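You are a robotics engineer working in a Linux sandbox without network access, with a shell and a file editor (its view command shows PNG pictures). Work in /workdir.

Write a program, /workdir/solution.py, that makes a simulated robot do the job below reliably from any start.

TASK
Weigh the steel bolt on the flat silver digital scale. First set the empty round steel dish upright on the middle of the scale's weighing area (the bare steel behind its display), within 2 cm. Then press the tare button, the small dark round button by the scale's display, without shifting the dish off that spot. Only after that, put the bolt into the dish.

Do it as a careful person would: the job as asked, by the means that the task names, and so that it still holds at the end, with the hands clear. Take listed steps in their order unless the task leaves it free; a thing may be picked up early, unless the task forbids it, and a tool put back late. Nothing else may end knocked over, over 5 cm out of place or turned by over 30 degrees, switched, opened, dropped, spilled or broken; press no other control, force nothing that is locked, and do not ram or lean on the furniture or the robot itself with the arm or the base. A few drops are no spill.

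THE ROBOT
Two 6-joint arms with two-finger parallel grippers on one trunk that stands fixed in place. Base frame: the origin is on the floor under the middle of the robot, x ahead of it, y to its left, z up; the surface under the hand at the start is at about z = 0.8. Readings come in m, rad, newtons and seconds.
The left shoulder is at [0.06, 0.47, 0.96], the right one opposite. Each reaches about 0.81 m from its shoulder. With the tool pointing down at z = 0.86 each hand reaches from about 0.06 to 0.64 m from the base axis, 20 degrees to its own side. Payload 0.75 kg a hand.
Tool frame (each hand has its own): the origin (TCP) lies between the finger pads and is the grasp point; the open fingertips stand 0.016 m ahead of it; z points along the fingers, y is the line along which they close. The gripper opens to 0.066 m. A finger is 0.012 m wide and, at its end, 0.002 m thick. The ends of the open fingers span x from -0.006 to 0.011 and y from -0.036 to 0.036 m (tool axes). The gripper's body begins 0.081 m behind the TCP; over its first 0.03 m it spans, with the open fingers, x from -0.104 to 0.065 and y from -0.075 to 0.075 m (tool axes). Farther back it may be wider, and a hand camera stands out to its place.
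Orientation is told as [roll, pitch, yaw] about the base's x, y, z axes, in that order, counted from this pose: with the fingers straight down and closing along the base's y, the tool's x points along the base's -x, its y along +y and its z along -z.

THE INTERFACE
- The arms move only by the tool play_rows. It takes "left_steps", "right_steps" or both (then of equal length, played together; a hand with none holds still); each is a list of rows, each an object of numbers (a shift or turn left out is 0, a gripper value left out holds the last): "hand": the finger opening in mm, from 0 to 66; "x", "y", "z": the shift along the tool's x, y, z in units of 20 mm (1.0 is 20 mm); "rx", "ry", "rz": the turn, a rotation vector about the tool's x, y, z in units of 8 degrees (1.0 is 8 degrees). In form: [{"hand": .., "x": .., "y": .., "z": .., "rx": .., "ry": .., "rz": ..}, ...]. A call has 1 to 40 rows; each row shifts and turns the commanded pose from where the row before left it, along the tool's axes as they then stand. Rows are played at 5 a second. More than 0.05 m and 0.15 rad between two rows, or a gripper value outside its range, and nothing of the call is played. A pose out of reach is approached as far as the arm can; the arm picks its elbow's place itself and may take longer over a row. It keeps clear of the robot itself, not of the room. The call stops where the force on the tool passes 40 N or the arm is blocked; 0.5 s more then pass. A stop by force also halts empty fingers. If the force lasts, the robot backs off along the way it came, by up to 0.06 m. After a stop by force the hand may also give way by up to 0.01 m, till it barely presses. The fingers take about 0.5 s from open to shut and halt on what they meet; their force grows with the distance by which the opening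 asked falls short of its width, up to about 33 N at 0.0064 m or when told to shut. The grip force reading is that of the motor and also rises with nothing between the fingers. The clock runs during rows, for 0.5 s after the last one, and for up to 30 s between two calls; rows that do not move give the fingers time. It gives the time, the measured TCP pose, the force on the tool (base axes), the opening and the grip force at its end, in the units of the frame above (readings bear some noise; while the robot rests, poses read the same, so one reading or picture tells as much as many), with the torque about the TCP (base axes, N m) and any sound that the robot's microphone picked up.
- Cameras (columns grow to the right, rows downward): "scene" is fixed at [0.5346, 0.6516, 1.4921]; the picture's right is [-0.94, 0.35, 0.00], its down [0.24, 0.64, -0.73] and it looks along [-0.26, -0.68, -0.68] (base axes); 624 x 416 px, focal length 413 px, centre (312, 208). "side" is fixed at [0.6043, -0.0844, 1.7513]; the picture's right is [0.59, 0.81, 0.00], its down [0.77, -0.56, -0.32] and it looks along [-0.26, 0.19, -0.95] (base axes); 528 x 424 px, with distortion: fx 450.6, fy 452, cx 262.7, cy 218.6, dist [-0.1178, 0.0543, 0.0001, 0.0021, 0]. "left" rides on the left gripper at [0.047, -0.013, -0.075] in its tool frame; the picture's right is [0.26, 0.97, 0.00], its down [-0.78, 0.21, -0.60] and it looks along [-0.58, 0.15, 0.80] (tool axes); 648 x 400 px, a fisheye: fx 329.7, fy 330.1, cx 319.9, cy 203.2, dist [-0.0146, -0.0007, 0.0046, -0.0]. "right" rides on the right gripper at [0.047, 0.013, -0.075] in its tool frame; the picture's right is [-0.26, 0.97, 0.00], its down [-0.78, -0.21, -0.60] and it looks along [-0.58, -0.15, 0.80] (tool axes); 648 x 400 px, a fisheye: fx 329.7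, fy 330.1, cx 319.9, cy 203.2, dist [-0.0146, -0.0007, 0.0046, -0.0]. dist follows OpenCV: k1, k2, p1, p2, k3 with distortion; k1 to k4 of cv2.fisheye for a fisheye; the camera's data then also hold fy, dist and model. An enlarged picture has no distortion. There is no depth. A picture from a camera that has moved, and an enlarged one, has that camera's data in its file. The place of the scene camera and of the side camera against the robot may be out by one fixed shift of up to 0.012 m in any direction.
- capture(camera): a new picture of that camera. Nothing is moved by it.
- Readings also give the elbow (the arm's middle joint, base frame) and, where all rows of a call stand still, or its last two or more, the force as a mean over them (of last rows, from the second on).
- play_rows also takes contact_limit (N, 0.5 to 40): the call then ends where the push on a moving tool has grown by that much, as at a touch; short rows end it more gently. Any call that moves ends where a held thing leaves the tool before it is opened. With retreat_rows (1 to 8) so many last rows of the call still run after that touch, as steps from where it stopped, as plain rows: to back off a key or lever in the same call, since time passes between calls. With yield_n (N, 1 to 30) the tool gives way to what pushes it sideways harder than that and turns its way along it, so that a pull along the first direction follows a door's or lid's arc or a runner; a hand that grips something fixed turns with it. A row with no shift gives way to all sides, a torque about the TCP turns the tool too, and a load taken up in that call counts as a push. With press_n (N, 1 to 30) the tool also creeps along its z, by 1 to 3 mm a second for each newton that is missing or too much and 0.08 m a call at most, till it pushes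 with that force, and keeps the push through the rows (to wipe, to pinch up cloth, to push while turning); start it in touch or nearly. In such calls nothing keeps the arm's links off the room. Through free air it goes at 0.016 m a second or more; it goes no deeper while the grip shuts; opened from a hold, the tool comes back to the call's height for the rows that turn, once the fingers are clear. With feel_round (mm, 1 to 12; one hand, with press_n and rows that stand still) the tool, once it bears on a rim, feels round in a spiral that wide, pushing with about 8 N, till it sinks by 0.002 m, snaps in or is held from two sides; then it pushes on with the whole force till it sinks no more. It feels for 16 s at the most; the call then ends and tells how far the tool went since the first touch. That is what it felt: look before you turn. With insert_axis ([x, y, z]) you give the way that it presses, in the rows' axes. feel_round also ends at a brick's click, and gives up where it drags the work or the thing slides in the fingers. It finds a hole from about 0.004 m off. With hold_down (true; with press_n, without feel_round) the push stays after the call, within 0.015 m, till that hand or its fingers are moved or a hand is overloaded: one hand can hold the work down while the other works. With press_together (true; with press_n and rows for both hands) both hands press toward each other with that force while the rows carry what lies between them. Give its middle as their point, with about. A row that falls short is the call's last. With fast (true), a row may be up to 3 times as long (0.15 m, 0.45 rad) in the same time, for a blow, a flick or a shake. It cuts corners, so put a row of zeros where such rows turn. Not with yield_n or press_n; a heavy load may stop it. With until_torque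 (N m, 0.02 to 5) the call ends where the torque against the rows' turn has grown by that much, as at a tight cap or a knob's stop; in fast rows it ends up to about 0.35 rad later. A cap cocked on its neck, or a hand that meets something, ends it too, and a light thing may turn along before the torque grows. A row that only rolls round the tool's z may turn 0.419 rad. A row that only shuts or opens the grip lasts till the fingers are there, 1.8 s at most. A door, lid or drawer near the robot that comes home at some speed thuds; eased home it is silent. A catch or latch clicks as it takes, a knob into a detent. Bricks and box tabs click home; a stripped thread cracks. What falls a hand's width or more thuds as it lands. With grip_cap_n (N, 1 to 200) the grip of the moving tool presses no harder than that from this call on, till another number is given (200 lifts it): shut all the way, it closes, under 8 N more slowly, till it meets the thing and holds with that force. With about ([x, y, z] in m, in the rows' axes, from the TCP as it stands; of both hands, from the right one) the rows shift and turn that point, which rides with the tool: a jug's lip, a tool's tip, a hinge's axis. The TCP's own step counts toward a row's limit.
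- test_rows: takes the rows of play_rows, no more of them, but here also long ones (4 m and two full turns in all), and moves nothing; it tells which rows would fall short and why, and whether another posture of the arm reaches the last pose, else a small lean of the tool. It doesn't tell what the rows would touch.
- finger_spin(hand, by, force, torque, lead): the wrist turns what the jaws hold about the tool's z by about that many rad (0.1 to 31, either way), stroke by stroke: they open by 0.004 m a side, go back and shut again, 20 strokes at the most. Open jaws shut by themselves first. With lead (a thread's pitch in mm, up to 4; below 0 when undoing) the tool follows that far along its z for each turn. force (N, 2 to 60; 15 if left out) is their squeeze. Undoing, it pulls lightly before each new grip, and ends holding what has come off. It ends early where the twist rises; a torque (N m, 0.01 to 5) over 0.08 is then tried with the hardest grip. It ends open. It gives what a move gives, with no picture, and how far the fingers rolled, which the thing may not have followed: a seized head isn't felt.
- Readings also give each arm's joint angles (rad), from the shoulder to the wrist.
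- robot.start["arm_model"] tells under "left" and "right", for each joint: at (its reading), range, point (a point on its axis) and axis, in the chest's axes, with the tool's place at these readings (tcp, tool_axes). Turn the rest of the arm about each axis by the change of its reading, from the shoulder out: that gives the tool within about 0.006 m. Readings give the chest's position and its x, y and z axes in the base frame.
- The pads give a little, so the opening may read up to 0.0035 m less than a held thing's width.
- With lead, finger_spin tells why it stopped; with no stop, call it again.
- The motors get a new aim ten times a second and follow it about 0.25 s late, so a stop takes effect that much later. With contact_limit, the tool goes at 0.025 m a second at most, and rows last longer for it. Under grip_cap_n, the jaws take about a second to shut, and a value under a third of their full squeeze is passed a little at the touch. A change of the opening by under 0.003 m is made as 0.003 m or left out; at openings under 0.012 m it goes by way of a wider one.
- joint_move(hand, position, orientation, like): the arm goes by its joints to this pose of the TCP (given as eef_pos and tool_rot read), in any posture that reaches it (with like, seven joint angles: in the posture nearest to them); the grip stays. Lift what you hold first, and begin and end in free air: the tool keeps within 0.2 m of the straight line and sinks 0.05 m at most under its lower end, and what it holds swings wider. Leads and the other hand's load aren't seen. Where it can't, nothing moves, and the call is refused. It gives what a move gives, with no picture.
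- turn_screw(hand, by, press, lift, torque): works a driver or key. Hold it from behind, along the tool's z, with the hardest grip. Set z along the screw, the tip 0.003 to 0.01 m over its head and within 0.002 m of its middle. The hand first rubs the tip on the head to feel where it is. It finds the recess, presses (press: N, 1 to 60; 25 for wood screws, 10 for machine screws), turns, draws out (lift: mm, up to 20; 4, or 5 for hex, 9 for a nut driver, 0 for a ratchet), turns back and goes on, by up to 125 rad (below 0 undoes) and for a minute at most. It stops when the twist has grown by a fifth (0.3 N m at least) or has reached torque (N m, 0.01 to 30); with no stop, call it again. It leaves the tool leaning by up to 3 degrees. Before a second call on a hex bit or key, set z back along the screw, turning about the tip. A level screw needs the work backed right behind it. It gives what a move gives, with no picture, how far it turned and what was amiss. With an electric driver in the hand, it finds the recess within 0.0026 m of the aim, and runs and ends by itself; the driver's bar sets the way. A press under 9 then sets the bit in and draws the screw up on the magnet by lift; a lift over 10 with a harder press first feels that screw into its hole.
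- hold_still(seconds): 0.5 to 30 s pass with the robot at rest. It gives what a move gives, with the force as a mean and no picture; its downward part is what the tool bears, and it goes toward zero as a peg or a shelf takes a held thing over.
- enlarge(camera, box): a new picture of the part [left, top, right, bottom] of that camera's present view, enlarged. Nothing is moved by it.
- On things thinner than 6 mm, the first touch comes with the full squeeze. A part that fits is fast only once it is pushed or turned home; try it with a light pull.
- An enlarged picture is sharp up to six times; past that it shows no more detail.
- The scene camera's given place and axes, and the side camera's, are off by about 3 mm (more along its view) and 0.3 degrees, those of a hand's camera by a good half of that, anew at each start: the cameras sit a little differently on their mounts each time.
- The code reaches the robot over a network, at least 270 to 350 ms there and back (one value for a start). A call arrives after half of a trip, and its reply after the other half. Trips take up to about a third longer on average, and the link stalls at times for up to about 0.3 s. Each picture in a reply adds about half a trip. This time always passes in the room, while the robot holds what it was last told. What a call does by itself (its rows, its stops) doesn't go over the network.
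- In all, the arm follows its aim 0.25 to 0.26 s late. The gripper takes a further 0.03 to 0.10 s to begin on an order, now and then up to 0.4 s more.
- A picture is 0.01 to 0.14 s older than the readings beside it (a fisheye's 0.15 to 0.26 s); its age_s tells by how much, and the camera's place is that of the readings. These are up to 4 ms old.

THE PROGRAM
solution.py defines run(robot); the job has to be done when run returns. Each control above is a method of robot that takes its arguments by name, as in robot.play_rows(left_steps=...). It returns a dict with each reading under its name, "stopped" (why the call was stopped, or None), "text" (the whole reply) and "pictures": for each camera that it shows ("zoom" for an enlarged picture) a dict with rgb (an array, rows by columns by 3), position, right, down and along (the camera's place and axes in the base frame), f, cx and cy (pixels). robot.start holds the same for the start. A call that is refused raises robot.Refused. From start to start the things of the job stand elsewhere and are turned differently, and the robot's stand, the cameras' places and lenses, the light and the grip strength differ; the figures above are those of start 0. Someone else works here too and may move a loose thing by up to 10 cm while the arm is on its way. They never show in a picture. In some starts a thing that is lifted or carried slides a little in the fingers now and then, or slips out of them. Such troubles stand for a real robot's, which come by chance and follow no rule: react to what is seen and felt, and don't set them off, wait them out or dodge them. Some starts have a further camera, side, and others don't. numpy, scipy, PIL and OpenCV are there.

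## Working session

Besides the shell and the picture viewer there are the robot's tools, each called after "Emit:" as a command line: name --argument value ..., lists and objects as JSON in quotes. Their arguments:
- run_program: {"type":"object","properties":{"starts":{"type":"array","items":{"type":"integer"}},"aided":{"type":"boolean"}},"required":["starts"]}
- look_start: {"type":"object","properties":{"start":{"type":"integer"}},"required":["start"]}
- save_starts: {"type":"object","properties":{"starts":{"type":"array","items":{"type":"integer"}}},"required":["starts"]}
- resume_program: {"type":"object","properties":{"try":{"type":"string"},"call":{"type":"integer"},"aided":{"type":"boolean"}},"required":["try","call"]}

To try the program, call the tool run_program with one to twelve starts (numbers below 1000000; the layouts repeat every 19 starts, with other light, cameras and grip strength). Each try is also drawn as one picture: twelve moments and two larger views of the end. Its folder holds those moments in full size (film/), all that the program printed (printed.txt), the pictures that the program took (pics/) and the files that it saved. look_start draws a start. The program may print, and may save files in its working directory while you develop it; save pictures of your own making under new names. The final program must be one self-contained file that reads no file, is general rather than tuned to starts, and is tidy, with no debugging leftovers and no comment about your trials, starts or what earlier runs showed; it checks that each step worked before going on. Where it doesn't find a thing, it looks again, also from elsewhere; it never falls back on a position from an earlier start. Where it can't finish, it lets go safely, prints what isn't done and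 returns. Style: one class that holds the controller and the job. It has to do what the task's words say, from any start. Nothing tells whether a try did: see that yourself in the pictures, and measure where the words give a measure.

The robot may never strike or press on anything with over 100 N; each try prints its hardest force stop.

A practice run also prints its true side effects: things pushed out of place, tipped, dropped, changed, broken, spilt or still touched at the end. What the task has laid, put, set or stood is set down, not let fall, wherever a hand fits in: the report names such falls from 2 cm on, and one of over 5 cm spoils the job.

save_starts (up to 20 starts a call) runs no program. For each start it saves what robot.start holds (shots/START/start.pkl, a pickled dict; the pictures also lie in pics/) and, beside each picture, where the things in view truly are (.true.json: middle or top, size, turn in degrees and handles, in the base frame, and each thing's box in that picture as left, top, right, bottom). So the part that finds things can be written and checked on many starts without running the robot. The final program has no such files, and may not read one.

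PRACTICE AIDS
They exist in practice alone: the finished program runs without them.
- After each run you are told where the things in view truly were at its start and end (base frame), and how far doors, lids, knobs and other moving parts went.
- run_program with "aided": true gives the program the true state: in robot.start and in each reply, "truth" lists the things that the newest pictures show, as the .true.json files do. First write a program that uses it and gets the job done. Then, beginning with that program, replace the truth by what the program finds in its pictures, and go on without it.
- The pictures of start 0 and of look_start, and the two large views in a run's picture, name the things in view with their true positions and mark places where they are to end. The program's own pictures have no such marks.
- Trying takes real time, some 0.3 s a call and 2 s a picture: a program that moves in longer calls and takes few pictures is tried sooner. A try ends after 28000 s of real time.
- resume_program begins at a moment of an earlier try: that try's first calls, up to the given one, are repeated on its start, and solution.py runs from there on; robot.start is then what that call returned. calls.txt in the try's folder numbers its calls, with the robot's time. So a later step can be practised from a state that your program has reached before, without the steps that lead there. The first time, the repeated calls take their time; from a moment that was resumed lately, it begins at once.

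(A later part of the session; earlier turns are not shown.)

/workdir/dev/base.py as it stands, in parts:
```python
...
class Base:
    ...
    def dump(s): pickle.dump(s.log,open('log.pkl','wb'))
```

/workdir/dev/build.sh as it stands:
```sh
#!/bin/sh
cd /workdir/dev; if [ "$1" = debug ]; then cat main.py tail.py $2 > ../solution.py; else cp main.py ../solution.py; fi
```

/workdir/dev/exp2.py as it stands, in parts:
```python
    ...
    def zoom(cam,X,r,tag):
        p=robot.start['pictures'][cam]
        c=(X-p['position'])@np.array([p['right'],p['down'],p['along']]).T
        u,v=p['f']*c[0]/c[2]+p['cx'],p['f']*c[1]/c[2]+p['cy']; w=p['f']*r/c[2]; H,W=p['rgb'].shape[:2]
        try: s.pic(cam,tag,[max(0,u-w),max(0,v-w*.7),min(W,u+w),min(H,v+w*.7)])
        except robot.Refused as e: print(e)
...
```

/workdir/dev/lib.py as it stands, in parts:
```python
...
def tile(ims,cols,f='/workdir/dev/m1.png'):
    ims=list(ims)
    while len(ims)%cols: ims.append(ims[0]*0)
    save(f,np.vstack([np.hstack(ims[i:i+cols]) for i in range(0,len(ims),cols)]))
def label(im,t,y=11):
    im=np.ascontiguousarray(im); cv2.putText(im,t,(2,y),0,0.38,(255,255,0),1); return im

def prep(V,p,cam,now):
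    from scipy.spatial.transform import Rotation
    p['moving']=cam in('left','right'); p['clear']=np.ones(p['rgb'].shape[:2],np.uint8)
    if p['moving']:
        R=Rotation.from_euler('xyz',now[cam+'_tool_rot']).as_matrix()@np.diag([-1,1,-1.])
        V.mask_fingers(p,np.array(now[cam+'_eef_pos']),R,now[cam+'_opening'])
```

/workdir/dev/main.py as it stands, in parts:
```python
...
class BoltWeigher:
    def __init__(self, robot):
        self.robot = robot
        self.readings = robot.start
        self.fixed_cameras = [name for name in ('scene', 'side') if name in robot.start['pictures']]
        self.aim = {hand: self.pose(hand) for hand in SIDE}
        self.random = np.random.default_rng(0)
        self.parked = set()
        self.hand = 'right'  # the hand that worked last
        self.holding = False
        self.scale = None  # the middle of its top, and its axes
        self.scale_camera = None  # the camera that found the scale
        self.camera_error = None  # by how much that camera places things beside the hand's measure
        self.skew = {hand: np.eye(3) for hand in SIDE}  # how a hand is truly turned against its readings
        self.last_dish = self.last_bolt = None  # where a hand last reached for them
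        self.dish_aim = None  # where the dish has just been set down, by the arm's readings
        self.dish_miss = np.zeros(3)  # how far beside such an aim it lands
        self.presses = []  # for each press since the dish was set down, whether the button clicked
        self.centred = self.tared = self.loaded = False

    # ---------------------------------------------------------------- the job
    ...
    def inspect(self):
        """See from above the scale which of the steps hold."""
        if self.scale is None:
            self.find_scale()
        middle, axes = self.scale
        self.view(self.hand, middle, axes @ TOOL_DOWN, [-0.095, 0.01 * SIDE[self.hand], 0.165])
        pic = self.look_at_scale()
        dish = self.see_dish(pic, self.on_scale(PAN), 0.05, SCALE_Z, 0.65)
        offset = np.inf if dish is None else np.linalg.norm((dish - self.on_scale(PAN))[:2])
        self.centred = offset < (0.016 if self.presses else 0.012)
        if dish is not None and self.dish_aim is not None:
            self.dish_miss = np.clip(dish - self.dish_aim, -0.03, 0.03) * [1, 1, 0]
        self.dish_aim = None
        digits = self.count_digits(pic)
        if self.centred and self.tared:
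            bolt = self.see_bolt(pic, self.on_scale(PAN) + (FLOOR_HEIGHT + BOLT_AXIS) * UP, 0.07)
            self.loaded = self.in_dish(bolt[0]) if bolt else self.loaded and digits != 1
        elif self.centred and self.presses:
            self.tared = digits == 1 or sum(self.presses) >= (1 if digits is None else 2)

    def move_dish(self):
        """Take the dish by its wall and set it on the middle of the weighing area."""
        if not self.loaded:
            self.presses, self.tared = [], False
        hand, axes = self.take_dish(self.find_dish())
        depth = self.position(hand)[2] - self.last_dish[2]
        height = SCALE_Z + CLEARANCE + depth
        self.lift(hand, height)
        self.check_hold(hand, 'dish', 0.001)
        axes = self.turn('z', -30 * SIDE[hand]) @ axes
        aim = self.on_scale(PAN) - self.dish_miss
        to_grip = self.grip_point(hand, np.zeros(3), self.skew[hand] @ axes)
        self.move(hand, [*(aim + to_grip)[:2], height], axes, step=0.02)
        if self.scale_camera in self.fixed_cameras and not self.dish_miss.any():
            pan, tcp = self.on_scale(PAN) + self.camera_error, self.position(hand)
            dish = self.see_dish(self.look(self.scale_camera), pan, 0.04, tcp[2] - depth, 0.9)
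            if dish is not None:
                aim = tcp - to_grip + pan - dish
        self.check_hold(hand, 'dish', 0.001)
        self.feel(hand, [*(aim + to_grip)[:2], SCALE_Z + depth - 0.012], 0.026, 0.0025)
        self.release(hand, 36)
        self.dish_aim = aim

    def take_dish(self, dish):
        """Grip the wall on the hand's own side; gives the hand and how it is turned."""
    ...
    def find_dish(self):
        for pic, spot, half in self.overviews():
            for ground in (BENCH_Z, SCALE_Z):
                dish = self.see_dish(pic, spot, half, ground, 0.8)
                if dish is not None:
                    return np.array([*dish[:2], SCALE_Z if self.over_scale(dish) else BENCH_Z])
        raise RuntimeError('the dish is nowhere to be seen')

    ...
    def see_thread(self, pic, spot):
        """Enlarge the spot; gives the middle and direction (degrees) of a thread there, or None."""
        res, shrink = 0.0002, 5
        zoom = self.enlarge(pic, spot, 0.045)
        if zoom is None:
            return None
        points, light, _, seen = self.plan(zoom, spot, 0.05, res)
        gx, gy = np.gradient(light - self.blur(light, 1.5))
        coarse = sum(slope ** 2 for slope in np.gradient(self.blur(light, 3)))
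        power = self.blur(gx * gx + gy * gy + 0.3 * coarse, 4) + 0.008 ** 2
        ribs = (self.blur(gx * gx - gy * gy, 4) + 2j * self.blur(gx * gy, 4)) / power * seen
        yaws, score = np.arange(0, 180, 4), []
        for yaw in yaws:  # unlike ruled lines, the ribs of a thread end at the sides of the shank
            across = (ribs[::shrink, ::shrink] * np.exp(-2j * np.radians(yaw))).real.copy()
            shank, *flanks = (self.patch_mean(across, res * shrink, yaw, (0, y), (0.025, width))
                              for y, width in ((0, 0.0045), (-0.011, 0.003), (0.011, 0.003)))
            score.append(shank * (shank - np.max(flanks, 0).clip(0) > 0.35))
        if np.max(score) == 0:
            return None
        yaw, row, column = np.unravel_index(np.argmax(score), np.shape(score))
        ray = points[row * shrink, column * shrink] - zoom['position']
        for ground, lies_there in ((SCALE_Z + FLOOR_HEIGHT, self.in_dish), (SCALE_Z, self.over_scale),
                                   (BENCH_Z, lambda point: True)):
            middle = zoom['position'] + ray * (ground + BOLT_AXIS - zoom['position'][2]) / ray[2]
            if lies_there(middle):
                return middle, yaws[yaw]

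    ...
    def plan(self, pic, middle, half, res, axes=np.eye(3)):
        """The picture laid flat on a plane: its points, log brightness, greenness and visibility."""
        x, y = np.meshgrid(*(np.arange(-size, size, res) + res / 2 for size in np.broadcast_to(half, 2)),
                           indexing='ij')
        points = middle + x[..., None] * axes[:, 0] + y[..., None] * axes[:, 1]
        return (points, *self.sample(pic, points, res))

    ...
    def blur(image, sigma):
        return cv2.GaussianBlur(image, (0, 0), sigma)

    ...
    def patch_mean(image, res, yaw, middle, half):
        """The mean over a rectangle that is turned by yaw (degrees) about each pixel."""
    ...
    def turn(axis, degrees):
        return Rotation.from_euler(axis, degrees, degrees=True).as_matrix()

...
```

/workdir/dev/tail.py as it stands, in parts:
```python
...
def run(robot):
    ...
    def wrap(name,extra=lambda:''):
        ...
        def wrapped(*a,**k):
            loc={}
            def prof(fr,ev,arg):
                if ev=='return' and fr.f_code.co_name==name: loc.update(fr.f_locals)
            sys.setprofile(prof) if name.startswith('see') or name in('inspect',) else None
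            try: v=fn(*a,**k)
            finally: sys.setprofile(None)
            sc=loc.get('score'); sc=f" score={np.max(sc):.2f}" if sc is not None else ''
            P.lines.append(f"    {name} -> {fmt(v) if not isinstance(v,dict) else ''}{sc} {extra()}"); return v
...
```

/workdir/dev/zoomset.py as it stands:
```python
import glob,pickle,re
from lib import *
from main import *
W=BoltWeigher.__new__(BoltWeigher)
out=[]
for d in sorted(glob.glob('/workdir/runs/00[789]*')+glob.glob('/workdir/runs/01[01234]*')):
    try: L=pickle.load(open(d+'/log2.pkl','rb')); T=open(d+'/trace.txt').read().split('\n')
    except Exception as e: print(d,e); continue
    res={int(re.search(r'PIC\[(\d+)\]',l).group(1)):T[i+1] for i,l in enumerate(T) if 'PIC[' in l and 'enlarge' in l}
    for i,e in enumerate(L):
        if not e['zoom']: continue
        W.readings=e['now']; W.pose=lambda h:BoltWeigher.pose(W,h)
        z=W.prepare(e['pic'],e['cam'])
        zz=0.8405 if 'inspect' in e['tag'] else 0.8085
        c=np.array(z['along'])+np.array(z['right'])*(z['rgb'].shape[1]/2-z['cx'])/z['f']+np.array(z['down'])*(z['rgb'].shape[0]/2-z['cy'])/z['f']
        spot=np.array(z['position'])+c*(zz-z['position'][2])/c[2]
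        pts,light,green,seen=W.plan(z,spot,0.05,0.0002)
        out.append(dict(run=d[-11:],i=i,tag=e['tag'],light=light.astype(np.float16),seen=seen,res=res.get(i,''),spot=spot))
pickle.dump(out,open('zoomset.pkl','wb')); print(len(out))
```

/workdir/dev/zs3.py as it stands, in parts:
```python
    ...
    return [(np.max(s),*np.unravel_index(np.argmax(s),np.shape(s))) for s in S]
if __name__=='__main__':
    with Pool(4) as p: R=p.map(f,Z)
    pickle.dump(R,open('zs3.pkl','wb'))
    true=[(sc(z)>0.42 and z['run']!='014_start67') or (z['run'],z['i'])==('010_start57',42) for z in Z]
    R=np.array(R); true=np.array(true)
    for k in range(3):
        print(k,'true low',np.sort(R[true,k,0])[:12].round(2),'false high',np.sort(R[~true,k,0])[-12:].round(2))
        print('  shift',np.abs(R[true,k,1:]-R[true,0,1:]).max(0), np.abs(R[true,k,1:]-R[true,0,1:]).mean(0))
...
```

```bash
cd /workdir/dev; sed -i 's/01\[01234\]/01[012345]/' zoomset.py; python3 zoomset.py; cat > zs4.py <<'E'
import pickle,sys
from lib import *
from main import *
from multiprocessing import Pool
W=BoltWeigher.__new__(BoltWeigher)
Z=[z for z in pickle.load(open('zoomset.pkl','rb')) if 'score=' in z['res']]
sc=lambda z:float(z['res'].split('score=')[1])
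istrue=lambda z:('None' not in z['res'] and z['run']!='014_start67') or (z['run'],z['i'])==('010_start57',42)
# keep the harder part
Z=[z for k,z in enumerate(Z) if (istrue(z) and sc(z)<0.6) or (not istrue(z) and ((z['run']!='014_start67' and (sc(z)>0.22 or sc(z)==0)) or (z['run']=='014_start67' and sc(z)>0.27 and k%3==0)))]
def field(light,seen,v):
    if v[0]=='old':
        _,s,cw,eps=v[:4]
        gx, gy = np.gradient(light - W.blur(light, s))
        coarse = sum(slope ** 2 for slope in np.gradient(W.blur(light, 3)))
        power = W.blur(gx * gx + gy * gy + cw * coarse, 4) + eps ** 2
        return ((W.blur(gx * gx - gy * gy, 4) + 2j * W.blur(gx * gy, 4)) / power * seen)[::5,::5]
def gabor(light,seen,yaw,v):
    _,sig,eps=v[:3]
    fine=W.blur(light,0.6)-W.blur(light,3)
    x,y=np.mgrid[:500,:500]; ph=np.exp(2j*np.pi*(x*np.cos(np.radians(yaw))+y*np.sin(np.radians(yaw)))/7.5)
    return fine,ph
def f(z):
    cv2.setNumThreads(1)
    light=z['light'].astype(np.float32); seen=z['seen']; out=[]
    for v in V:
        ribs=field(light,seen,v); best=0
        for yaw in range(0,180,6):
            a=(ribs*np.exp(-2j*np.radians(yaw))).real.copy()
            core=W.patch_mean(a,0.001,yaw,(0,0),(0.025,v[4]))
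            fl=[W.patch_mean(a,0.001,yaw,(0,y),(0.025,0.003)).clip(0) for y in(-0.011,0.011)]
            best=max(best,(core-np.maximum(*fl)).max())
        out.append(best)
    return out
V=[('old',1.5,0.3,0.008,0.0045),('old',1.5,0.3,0.008,0.003),('old',2.5,0.3,0.008,0.0045),('old',2.5,1.0,0.008,0.0045),('old',2.5,1.0,0.016,0.003),('old',1.5,1,0.008,0.003),('old',2.5,3,0.012,0.003)]
if __name__=='__main__':
    print(len(Z))
    with Pool(2) as p: R=np.array(p.map(f,Z))
    true=np.array([istrue(z) for z in Z])
    for k,v in enumerate(V):
        print(v,'true low',np.sort(R[true,k])[:6].round(2),'false high',np.sort(R[~true,k])[-6:].round(2),[(Z[i]['run'][-8:],Z[i]['i']) for i in np.argsort(-R[:,k]*~true)[:3]])
    ims=[]
    for i in np.argsort(R[:,0]+~true)[:12]:
        z=Z[i]; l=np.exp(z['light'].astype(np.float32))-15; im=np.repeat(np.clip(l,0,255).astype(np.uint8)[...,None],3,2)
        ims.append(label(im[70:-70,70:-70].copy(),f"{z['run'][1:3]}_{z['run'][-2:]} {z['i']} {R[i,0]:.2f}"))
    tile(ims,4)
E
time python3 zs4.py
```

```text
846
152
('old', 1.5, 0.3, 0.008, 0.0045) true low [0.39 0.42 0.42 0.42 0.43 0.43] false high [0.28 0.29 0.29 0.29 0.29 0.35] [('_start67', 346), ('_start46', 16), ('_start57', 44)]
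('old', 1.5, 0.3, 0.008, 0.003) true low [0.51 0.54 0.57 0.57 0.57 0.58] false high [0.33 0.35 0.35 0.36 0.37 0.46] [('_start67', 346), ('_start57', 44), ('_start46', 16)]
('old', 2.5, 0.3, 0.008, 0.0045) true low [0.41 0.44 0.44 0.44 0.45 0.45] false high [0.34 0.35 0.36 0.36 0.37 0.37] [('_start67', 346), ('_start46', 16), ('_start57', 44)]
('old', 2.5, 1.0, 0.008, 0.0045) true low [0.34 0.36 0.36 0.38 0.38 0.39] false high [0.26 0.27 0.27 0.28 0.28 0.33] [('_start67', 346), ('_start67', 30), ('_start67', 763)]
('old', 2.5, 1.0, 0.016, 0.003) true low [0.4  0.43 0.48 0.48 0.49 0.5 ] false high [0.28 0.29 0.3  0.3  0.31 0.41] [('_start67', 346), ('_start46', 16), ('_start57', 44)]
('old', 1.5, 1, 0.008, 0.003) true low [0.4  0.41 0.43 0.44 0.45 0.45] false high [0.26 0.27 0.27 0.27 0.28 0.4 ] [('_start67', 346), ('_start67', 486), ('_start67', 280)]
('old', 2.5, 3, 0.012, 0.003) true low [0.29 0.31 0.34 0.34 0.36 0.36] false high [0.23 0.24 0.24 0.24 0.24 0.35] [('_start67', 346), ('_start67', 486), ('_start67', 38)]
real	0m56.779s
user	1m49.995s
sys	0m0.586s
```

View /workdir/dev/m1.png

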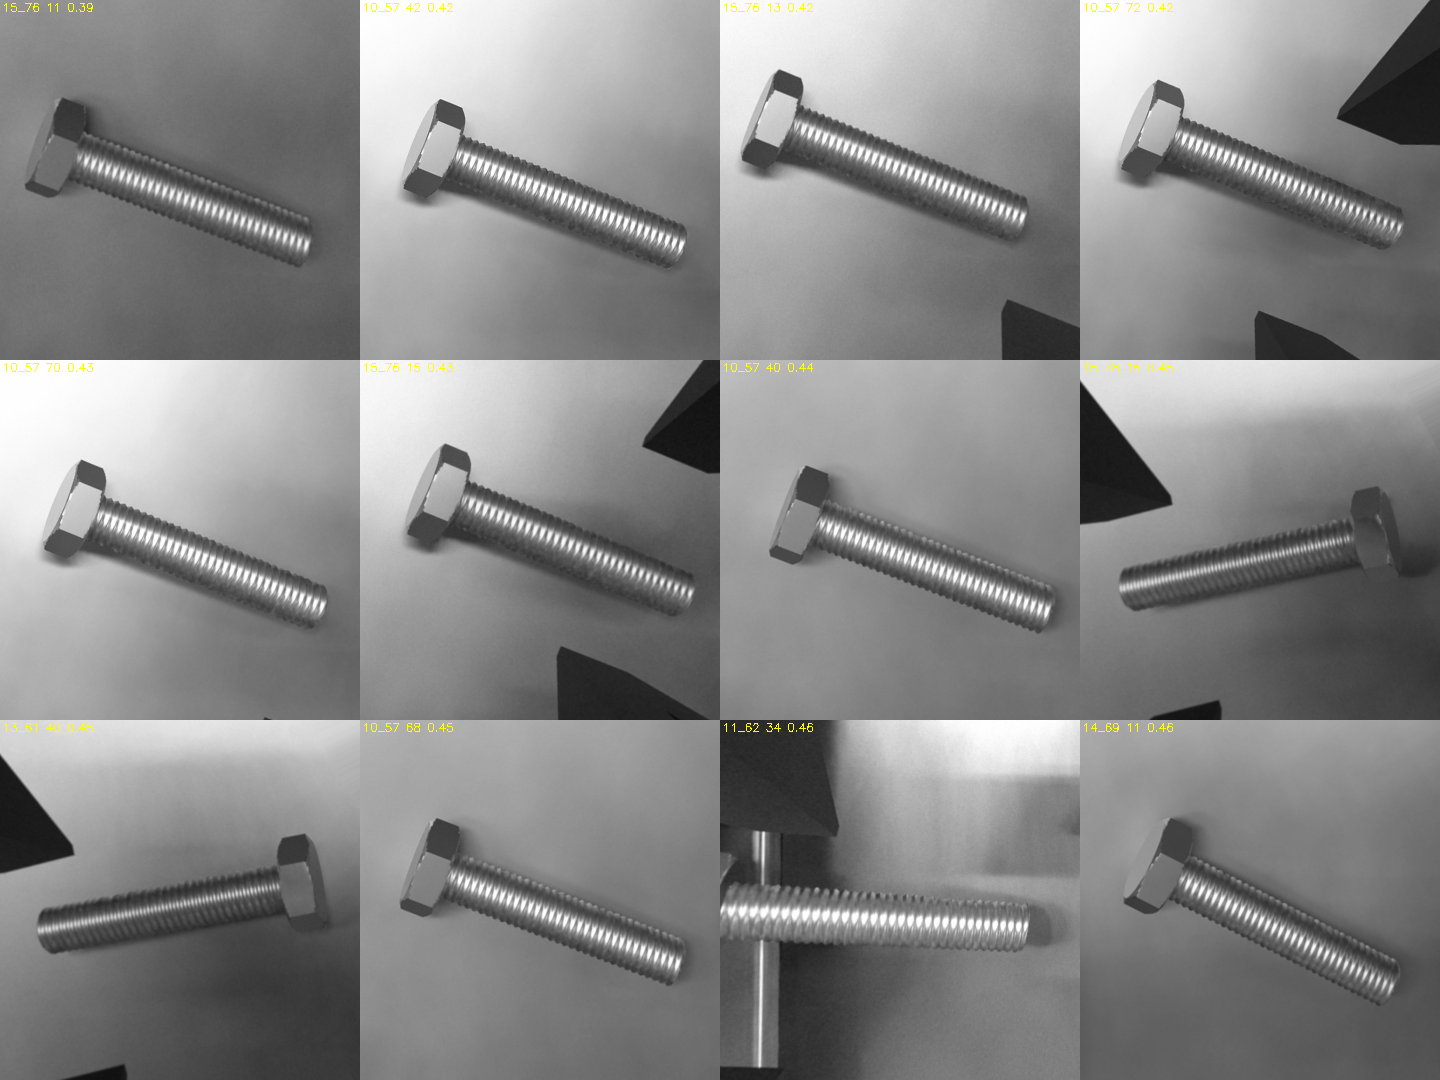

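```bash
cd /workdir/dev; cat > zs5.py <<'E'
import pickle,sys
from lib import *
from main import *
from scipy.ndimage import map_coordinates
Z=[z for z in pickle.load(open('zoomset.pkl','rb')) if 'score=' in z['res']]
W=BoltWeigher.__new__(BoltWeigher)
istrue=lambda z:('None' not in z['res'] and z['run']!='014_start67') or (z['run'],z['i'])==('010_start57',42)
def f(z):
    cv2.setNumThreads(1)
    light=z['light'].astype(np.float32); seen=z['seen']
    gx, gy = np.gradient(light - W.blur(light, 1.5))
    coarse = sum(slope ** 2 for slope in np.gradient(W.blur(light, 3)))
    power = W.blur(gx * gx + gy * gy + 0.3 * coarse, 4) + 0.008 ** 2
    ribs = ((W.blur(gx * gx - gy * gy, 4) + 2j * W.blur(gx * gy, 4)) / power * seen)[::5,::5]
    S=np.array([W.patch_mean((ribs*np.exp(-2j*np.radians(yaw))).real.copy(),0.001,yaw,(0,0),(0.025,0.0045)) for yaw in range(0,180,4)])
    k,r,c=np.unravel_index(np.argmax(S),S.shape); a=np.radians(4*k)
    x,y=np.mgrid[-100:100,-15:15]+0.5
    strip=map_coordinates(light,[r*5+x*np.cos(a)-y*np.sin(a),c*5+x*np.sin(a)+y*np.cos(a)],order=1,mode='nearest')
    return S.max(),strip
if __name__=='__main__':
    import os
    from multiprocessing import Pool
    if not os.path.exists('zs5.pkl'):
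        with Pool(2) as p: pickle.dump(p.map(f,Z),open('zs5.pkl','wb'))
    R=pickle.load(open('zs5.pkl','rb')); true=np.array([istrue(z) for z in Z]); S=np.array([r[0] for r in R])
    for name,prep in(('diff',lambda s:np.diff(s,axis=0)),('raw',lambda s:s-gaussian_filter1d(s,8,axis=0))):
      for lo,hi in((0.00125,0.0018),(0.0011,0.002)):
        sh=[];pk=[]
        for _,s in R:
            d=prep(s); P=(np.abs(np.fft.rfft(d,axis=0))**2).sum(1); fr=np.fft.rfftfreq(len(d),0.0002)
            sh.append(P[(fr>1/hi)&(fr<1/lo)].sum()/(P.sum()+1e-9)); pk.append(1e3/fr[1+P[1:].argmax()])
        sh=np.array(sh); pk=np.array(pk); cand=~true&(S>0.2)
        print(name,lo,hi,'true',np.sort(sh[true])[:8].round(2),'false',np.sort(sh[cand])[-10:].round(2),[(Z[i]['run'][-8:],Z[i]['i']) for i in np.argsort(-sh*cand)[:10]],'pitch',np.percentile(pk[true],[0,2,50,98,100]).round(2))
        if name=='raw' and lo>0.0012:
            ims=[]
            for i in list(np.argsort(sh+~true)[:8])+list(np.argsort(-sh*cand)[:32]):
                z=Z[i]; l=np.exp(z['light'].astype(np.float32))-15; im=np.repeat(np.clip(l,0,255).astype(np.uint8)[...,None],3,2)
                ims.append(label(cv2.resize(im,(200,200),interpolation=cv2.INTER_AREA),f"{z['run'][1:3]}_{z['run'][-2:]} {z['i']} {S[i]:.2f} {sh[i]:.2f}"))
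            tile(ims,8)
E
time python3 zs5.py
```

```text
diff 0.00125 0.0018 true [0.03 0.03 0.05 0.06 0.06 0.07 0.07 0.07] false [0.66 0.67 0.68 0.76 0.79 0.8  0.8  0.8  0.81 0.82] [('_start67', 687), ('_start67', 319), ('_start67', 585), ('_start67', 223), ('_start67', 481), ('_start67', 126), ('_start67', 401), ('_start67', 802), ('_start67', 42), ('_start67', 346)] pitch [0.72 0.74 0.83 1.53 1.73]
diff 0.0011 0.002 true [0.07 0.1  0.1  0.1  0.11 0.11 0.11 0.12] false [0.68 0.72 0.73 0.81 0.83 0.84 0.85 0.85 0.85 0.86] [('_start67', 319), ('_start67', 481), ('_start67', 687), ('_start67', 223), ('_start67', 585), ('_start67', 126), ('_start67', 401), ('_start67', 802), ('_start67', 42), ('_start67', 346)] pitch [0.72 0.74 0.83 1.53 1.73]
raw 0.00125 0.0018 true [0.11 0.13 0.19 0.19 0.19 0.19 0.21 0.23] false [0.61 0.63 0.69 0.69 0.69 0.71 0.71 0.73 0.74 0.74] [('_start67', 687), ('_start67', 346), ('_start67', 585), ('_start67', 126), ('_start67', 481), ('_start67', 401), ('_start67', 319), ('_start67', 223), ('_start67', 802), ('_start67', 42)] pitch [0.74 0.75 1.48 1.74 1.82]
raw 0.0011 0.002 true [0.2  0.26 0.27 0.27 0.28 0.29 0.3  0.31] false [0.65 0.67 0.72 0.72 0.73 0.73 0.74 0.75 0.76 0.76] [('_start67', 687), ('_start67', 346), ('_start67', 585), ('_start67', 126), ('_start67', 481), ('_start67', 401), ('_start67', 319), ('_start67', 223), ('_start67', 802), ('_start67', 42)] pitch [0.74 0.75 1.48 1.74 1.82]
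real	0m26.892s
user	0m49.129s
sys	0m2.008s
```

View /workdir/dev/m1.png

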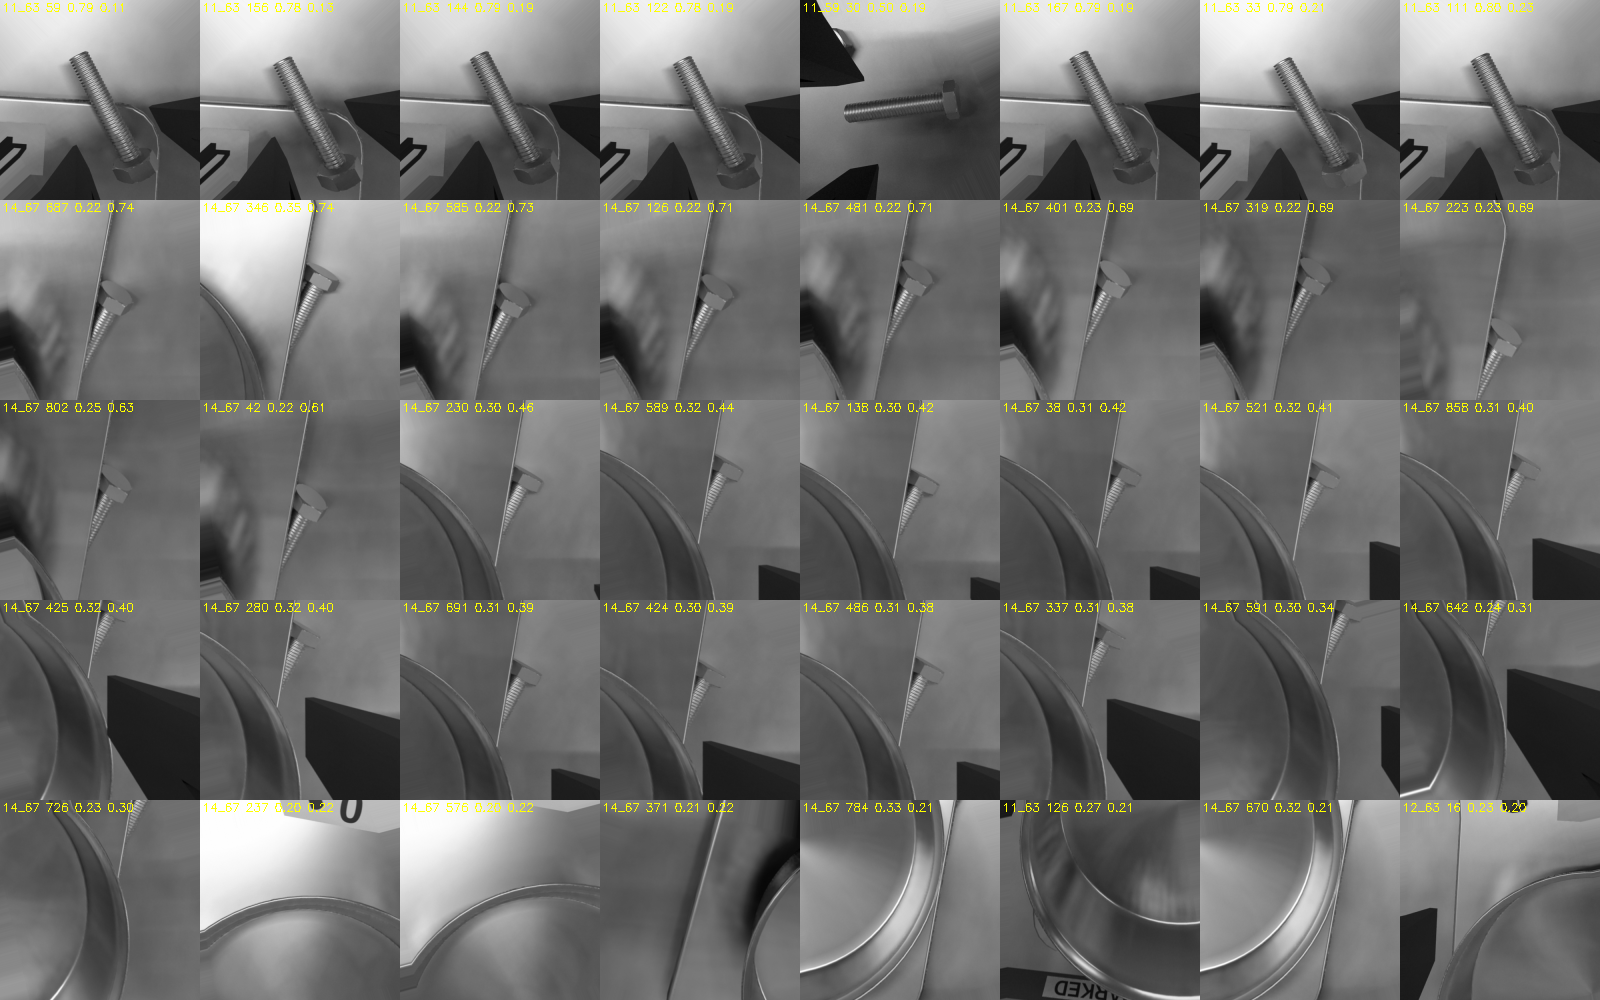

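```bash
cd /workdir/dev; cat > zs6.py <<'E'
from zs5 import *
R=pickle.load(open('zs5.pkl','rb')); true=np.array([istrue(z) for z in Z]); S=np.array([r[0] for r in R])
hid=np.array([z['run']=='014_start67' and np.linalg.norm(z['spot'][:2]-[0.436,0.2])<0.06 for z in Z])
for name,prep in(('diff',lambda s:np.diff(s,axis=0)),('hp1.5',lambda s:s-W.blur(s,1.5)),('hp1d',lambda s:s-gaussian_filter1d(s,2,axis=0))):
    sh=[]
    for _,s in R:
        d=prep(s); sh.append(max((d[k:]*d[:-k]).sum() for k in range(6,11))/((d*d).sum()+1e-9))
    sh=np.array(sh); cand=~true&~hid
    print(name,'true',np.sort(sh[true])[:8].round(2),np.median(sh[true]).round(2),'false',np.sort(sh[cand])[-8:].round(2),'false S>.25',np.sort(sh[cand&(S>0.25)])[-8:].round(2),[(Z[i]['run'][-8:],Z[i]['i']) for i in np.argsort(-sh*cand)[:4]])
    pr=sh*S; print('   product',np.sort(pr[true])[:8].round(2),np.sort(pr[cand])[-8:].round(2), np.sort(pr[hid])[-8:].round(2))
E
python3 zs6.py
```

```text
diff true [0.65 0.66 0.66 0.67 0.67 0.67 0.67 0.67] 0.81 false [0.35 0.38 0.38 0.38 0.39 0.4  0.4  0.55] false S>.25 [0.1  0.1  0.12 0.12 0.13 0.16 0.17 0.21] [('_start67', 475), ('_start67', 114), ('_start59', 19), ('_start67', 569)]
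   product [0.3  0.31 0.32 0.32 0.33 0.33 0.34 0.34] [0.06 0.06 0.07 0.07 0.07 0.07 0.08 0.1 ] [0.21 0.21 0.21 0.21 0.21 0.22 0.22 0.26]
hp1.5 true [0.66 0.69 0.69 0.69 0.69 0.69 0.69 0.69] 0.81 false [0.39 0.4  0.4  0.4  0.41 0.42 0.43 0.44] false S>.25 [0.24 0.24 0.24 0.24 0.25 0.27 0.27 0.29] [('_start67', 569), ('_start67', 114), ('_start59', 19), ('_start67', 468)]
   product [0.32 0.33 0.33 0.33 0.33 0.34 0.34 0.36] [0.09 0.09 0.1  0.1  0.1  0.1  0.11 0.12] [0.17 0.17 0.17 0.17 0.17 0.18 0.18 0.26]
hp1d true [0.67 0.69 0.69 0.7  0.7  0.7  0.71 0.71] 0.83 false [0.37 0.37 0.38 0.41 0.43 0.44 0.45 0.48] false S>.25 [0.15 0.16 0.16 0.16 0.18 0.2  0.21 0.23] [('_start67', 114), ('_start67', 468), ('_start67', 382), ('_start67', 569)]
   product [0.31 0.33 0.33 0.34 0.34 0.35 0.35 0.36] [0.06 0.07 0.07 0.07 0.08 0.08 0.09 0.1 ] [0.22 0.22 0.22 0.23 0.23 0.23 0.24 0.27]
```

```bash
cd /workdir/dev; python3 - <<'E'
s=open('main.py').read()
def rep(a,b):
    global s
    assert s.count(a)==1,a
    s=s.replace(a,b)
i=s.index("        ribs = (self.blur(gx * gx"); j=s.index("        for ground, lies_there")
s=s[:i]+'''        ribs = (self.blur(gx * gx - gy * gy, 4) + 2j * self.blur(gx * gy, 4)) / power * seen
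        points, ribs = points[::shrink, ::shrink], ribs[::shrink, ::shrink]
        yaws = np.arange(0, 180, 4)
        score = np.array([self.patch_mean((ribs * np.exp(-2j * np.radians(yaw))).real.copy(),
                                          res * shrink, yaw, (0, 0), (0.025, 0.0045)) for yaw in yaws])
        yaw, row, column = np.unravel_index(np.argmax(score), score.shape)
        # Unlike print and scratches, a thread repeats itself with its pitch.
        _, shank, _, _ = self.plan(zoom, points[row, column], (0.02, 0.003), res, self.turn('z', yaws[yaw]))
        steps = np.diff(shank, axis=0)
        echo = max((steps[lag:] * steps[:-lag]).sum() for lag in range(6, 11)) / ((steps ** 2).sum() + 1e-9)
        if score.max() * echo < 0.18:
            return None
        ray = points[row, column] - zoom['position']
'''+s[j:]
rep("        self.centred = self.tared = self.loaded = False\n","        self.set_down = self.centred = self.tared = self.loaded = False\n")
rep("        self.centred = offset < (0.016 if self.presses else 0.012)\n","        self.centred = self.set_down and offset < (0.016 if self.presses else 0.012)\n")
rep("""        hand, axes = self.take_dish(self.find_dish())
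""","""        hand, axes = self.take_dish(self.find_dish())
        self.set_down = False
""")
rep("        self.dish_aim = aim\n","        self.set_down, self.dish_aim = True, aim\n")
open('main.py','w').write(s)
t=open('tail.py').read()
t=t.replace("""sc=loc.get('score'); sc=f" score={np.max(sc):.2f}" if sc is not None else ''""","""sc=loc.get('score'); sc=f" score={np.max(sc)*loc.get('echo',1):.2f}" if sc is not None else ''""")
open('tail.py','w').write(t)
E
./build.sh debug; python3 -c "import ast;ast.parse(open('main.py').read())"; awk 'length>110' main.py
```

```text
            light, green, seen = self.sample(pic, position + arms[:, None] + steps[:, None] * outward[:, None],
```

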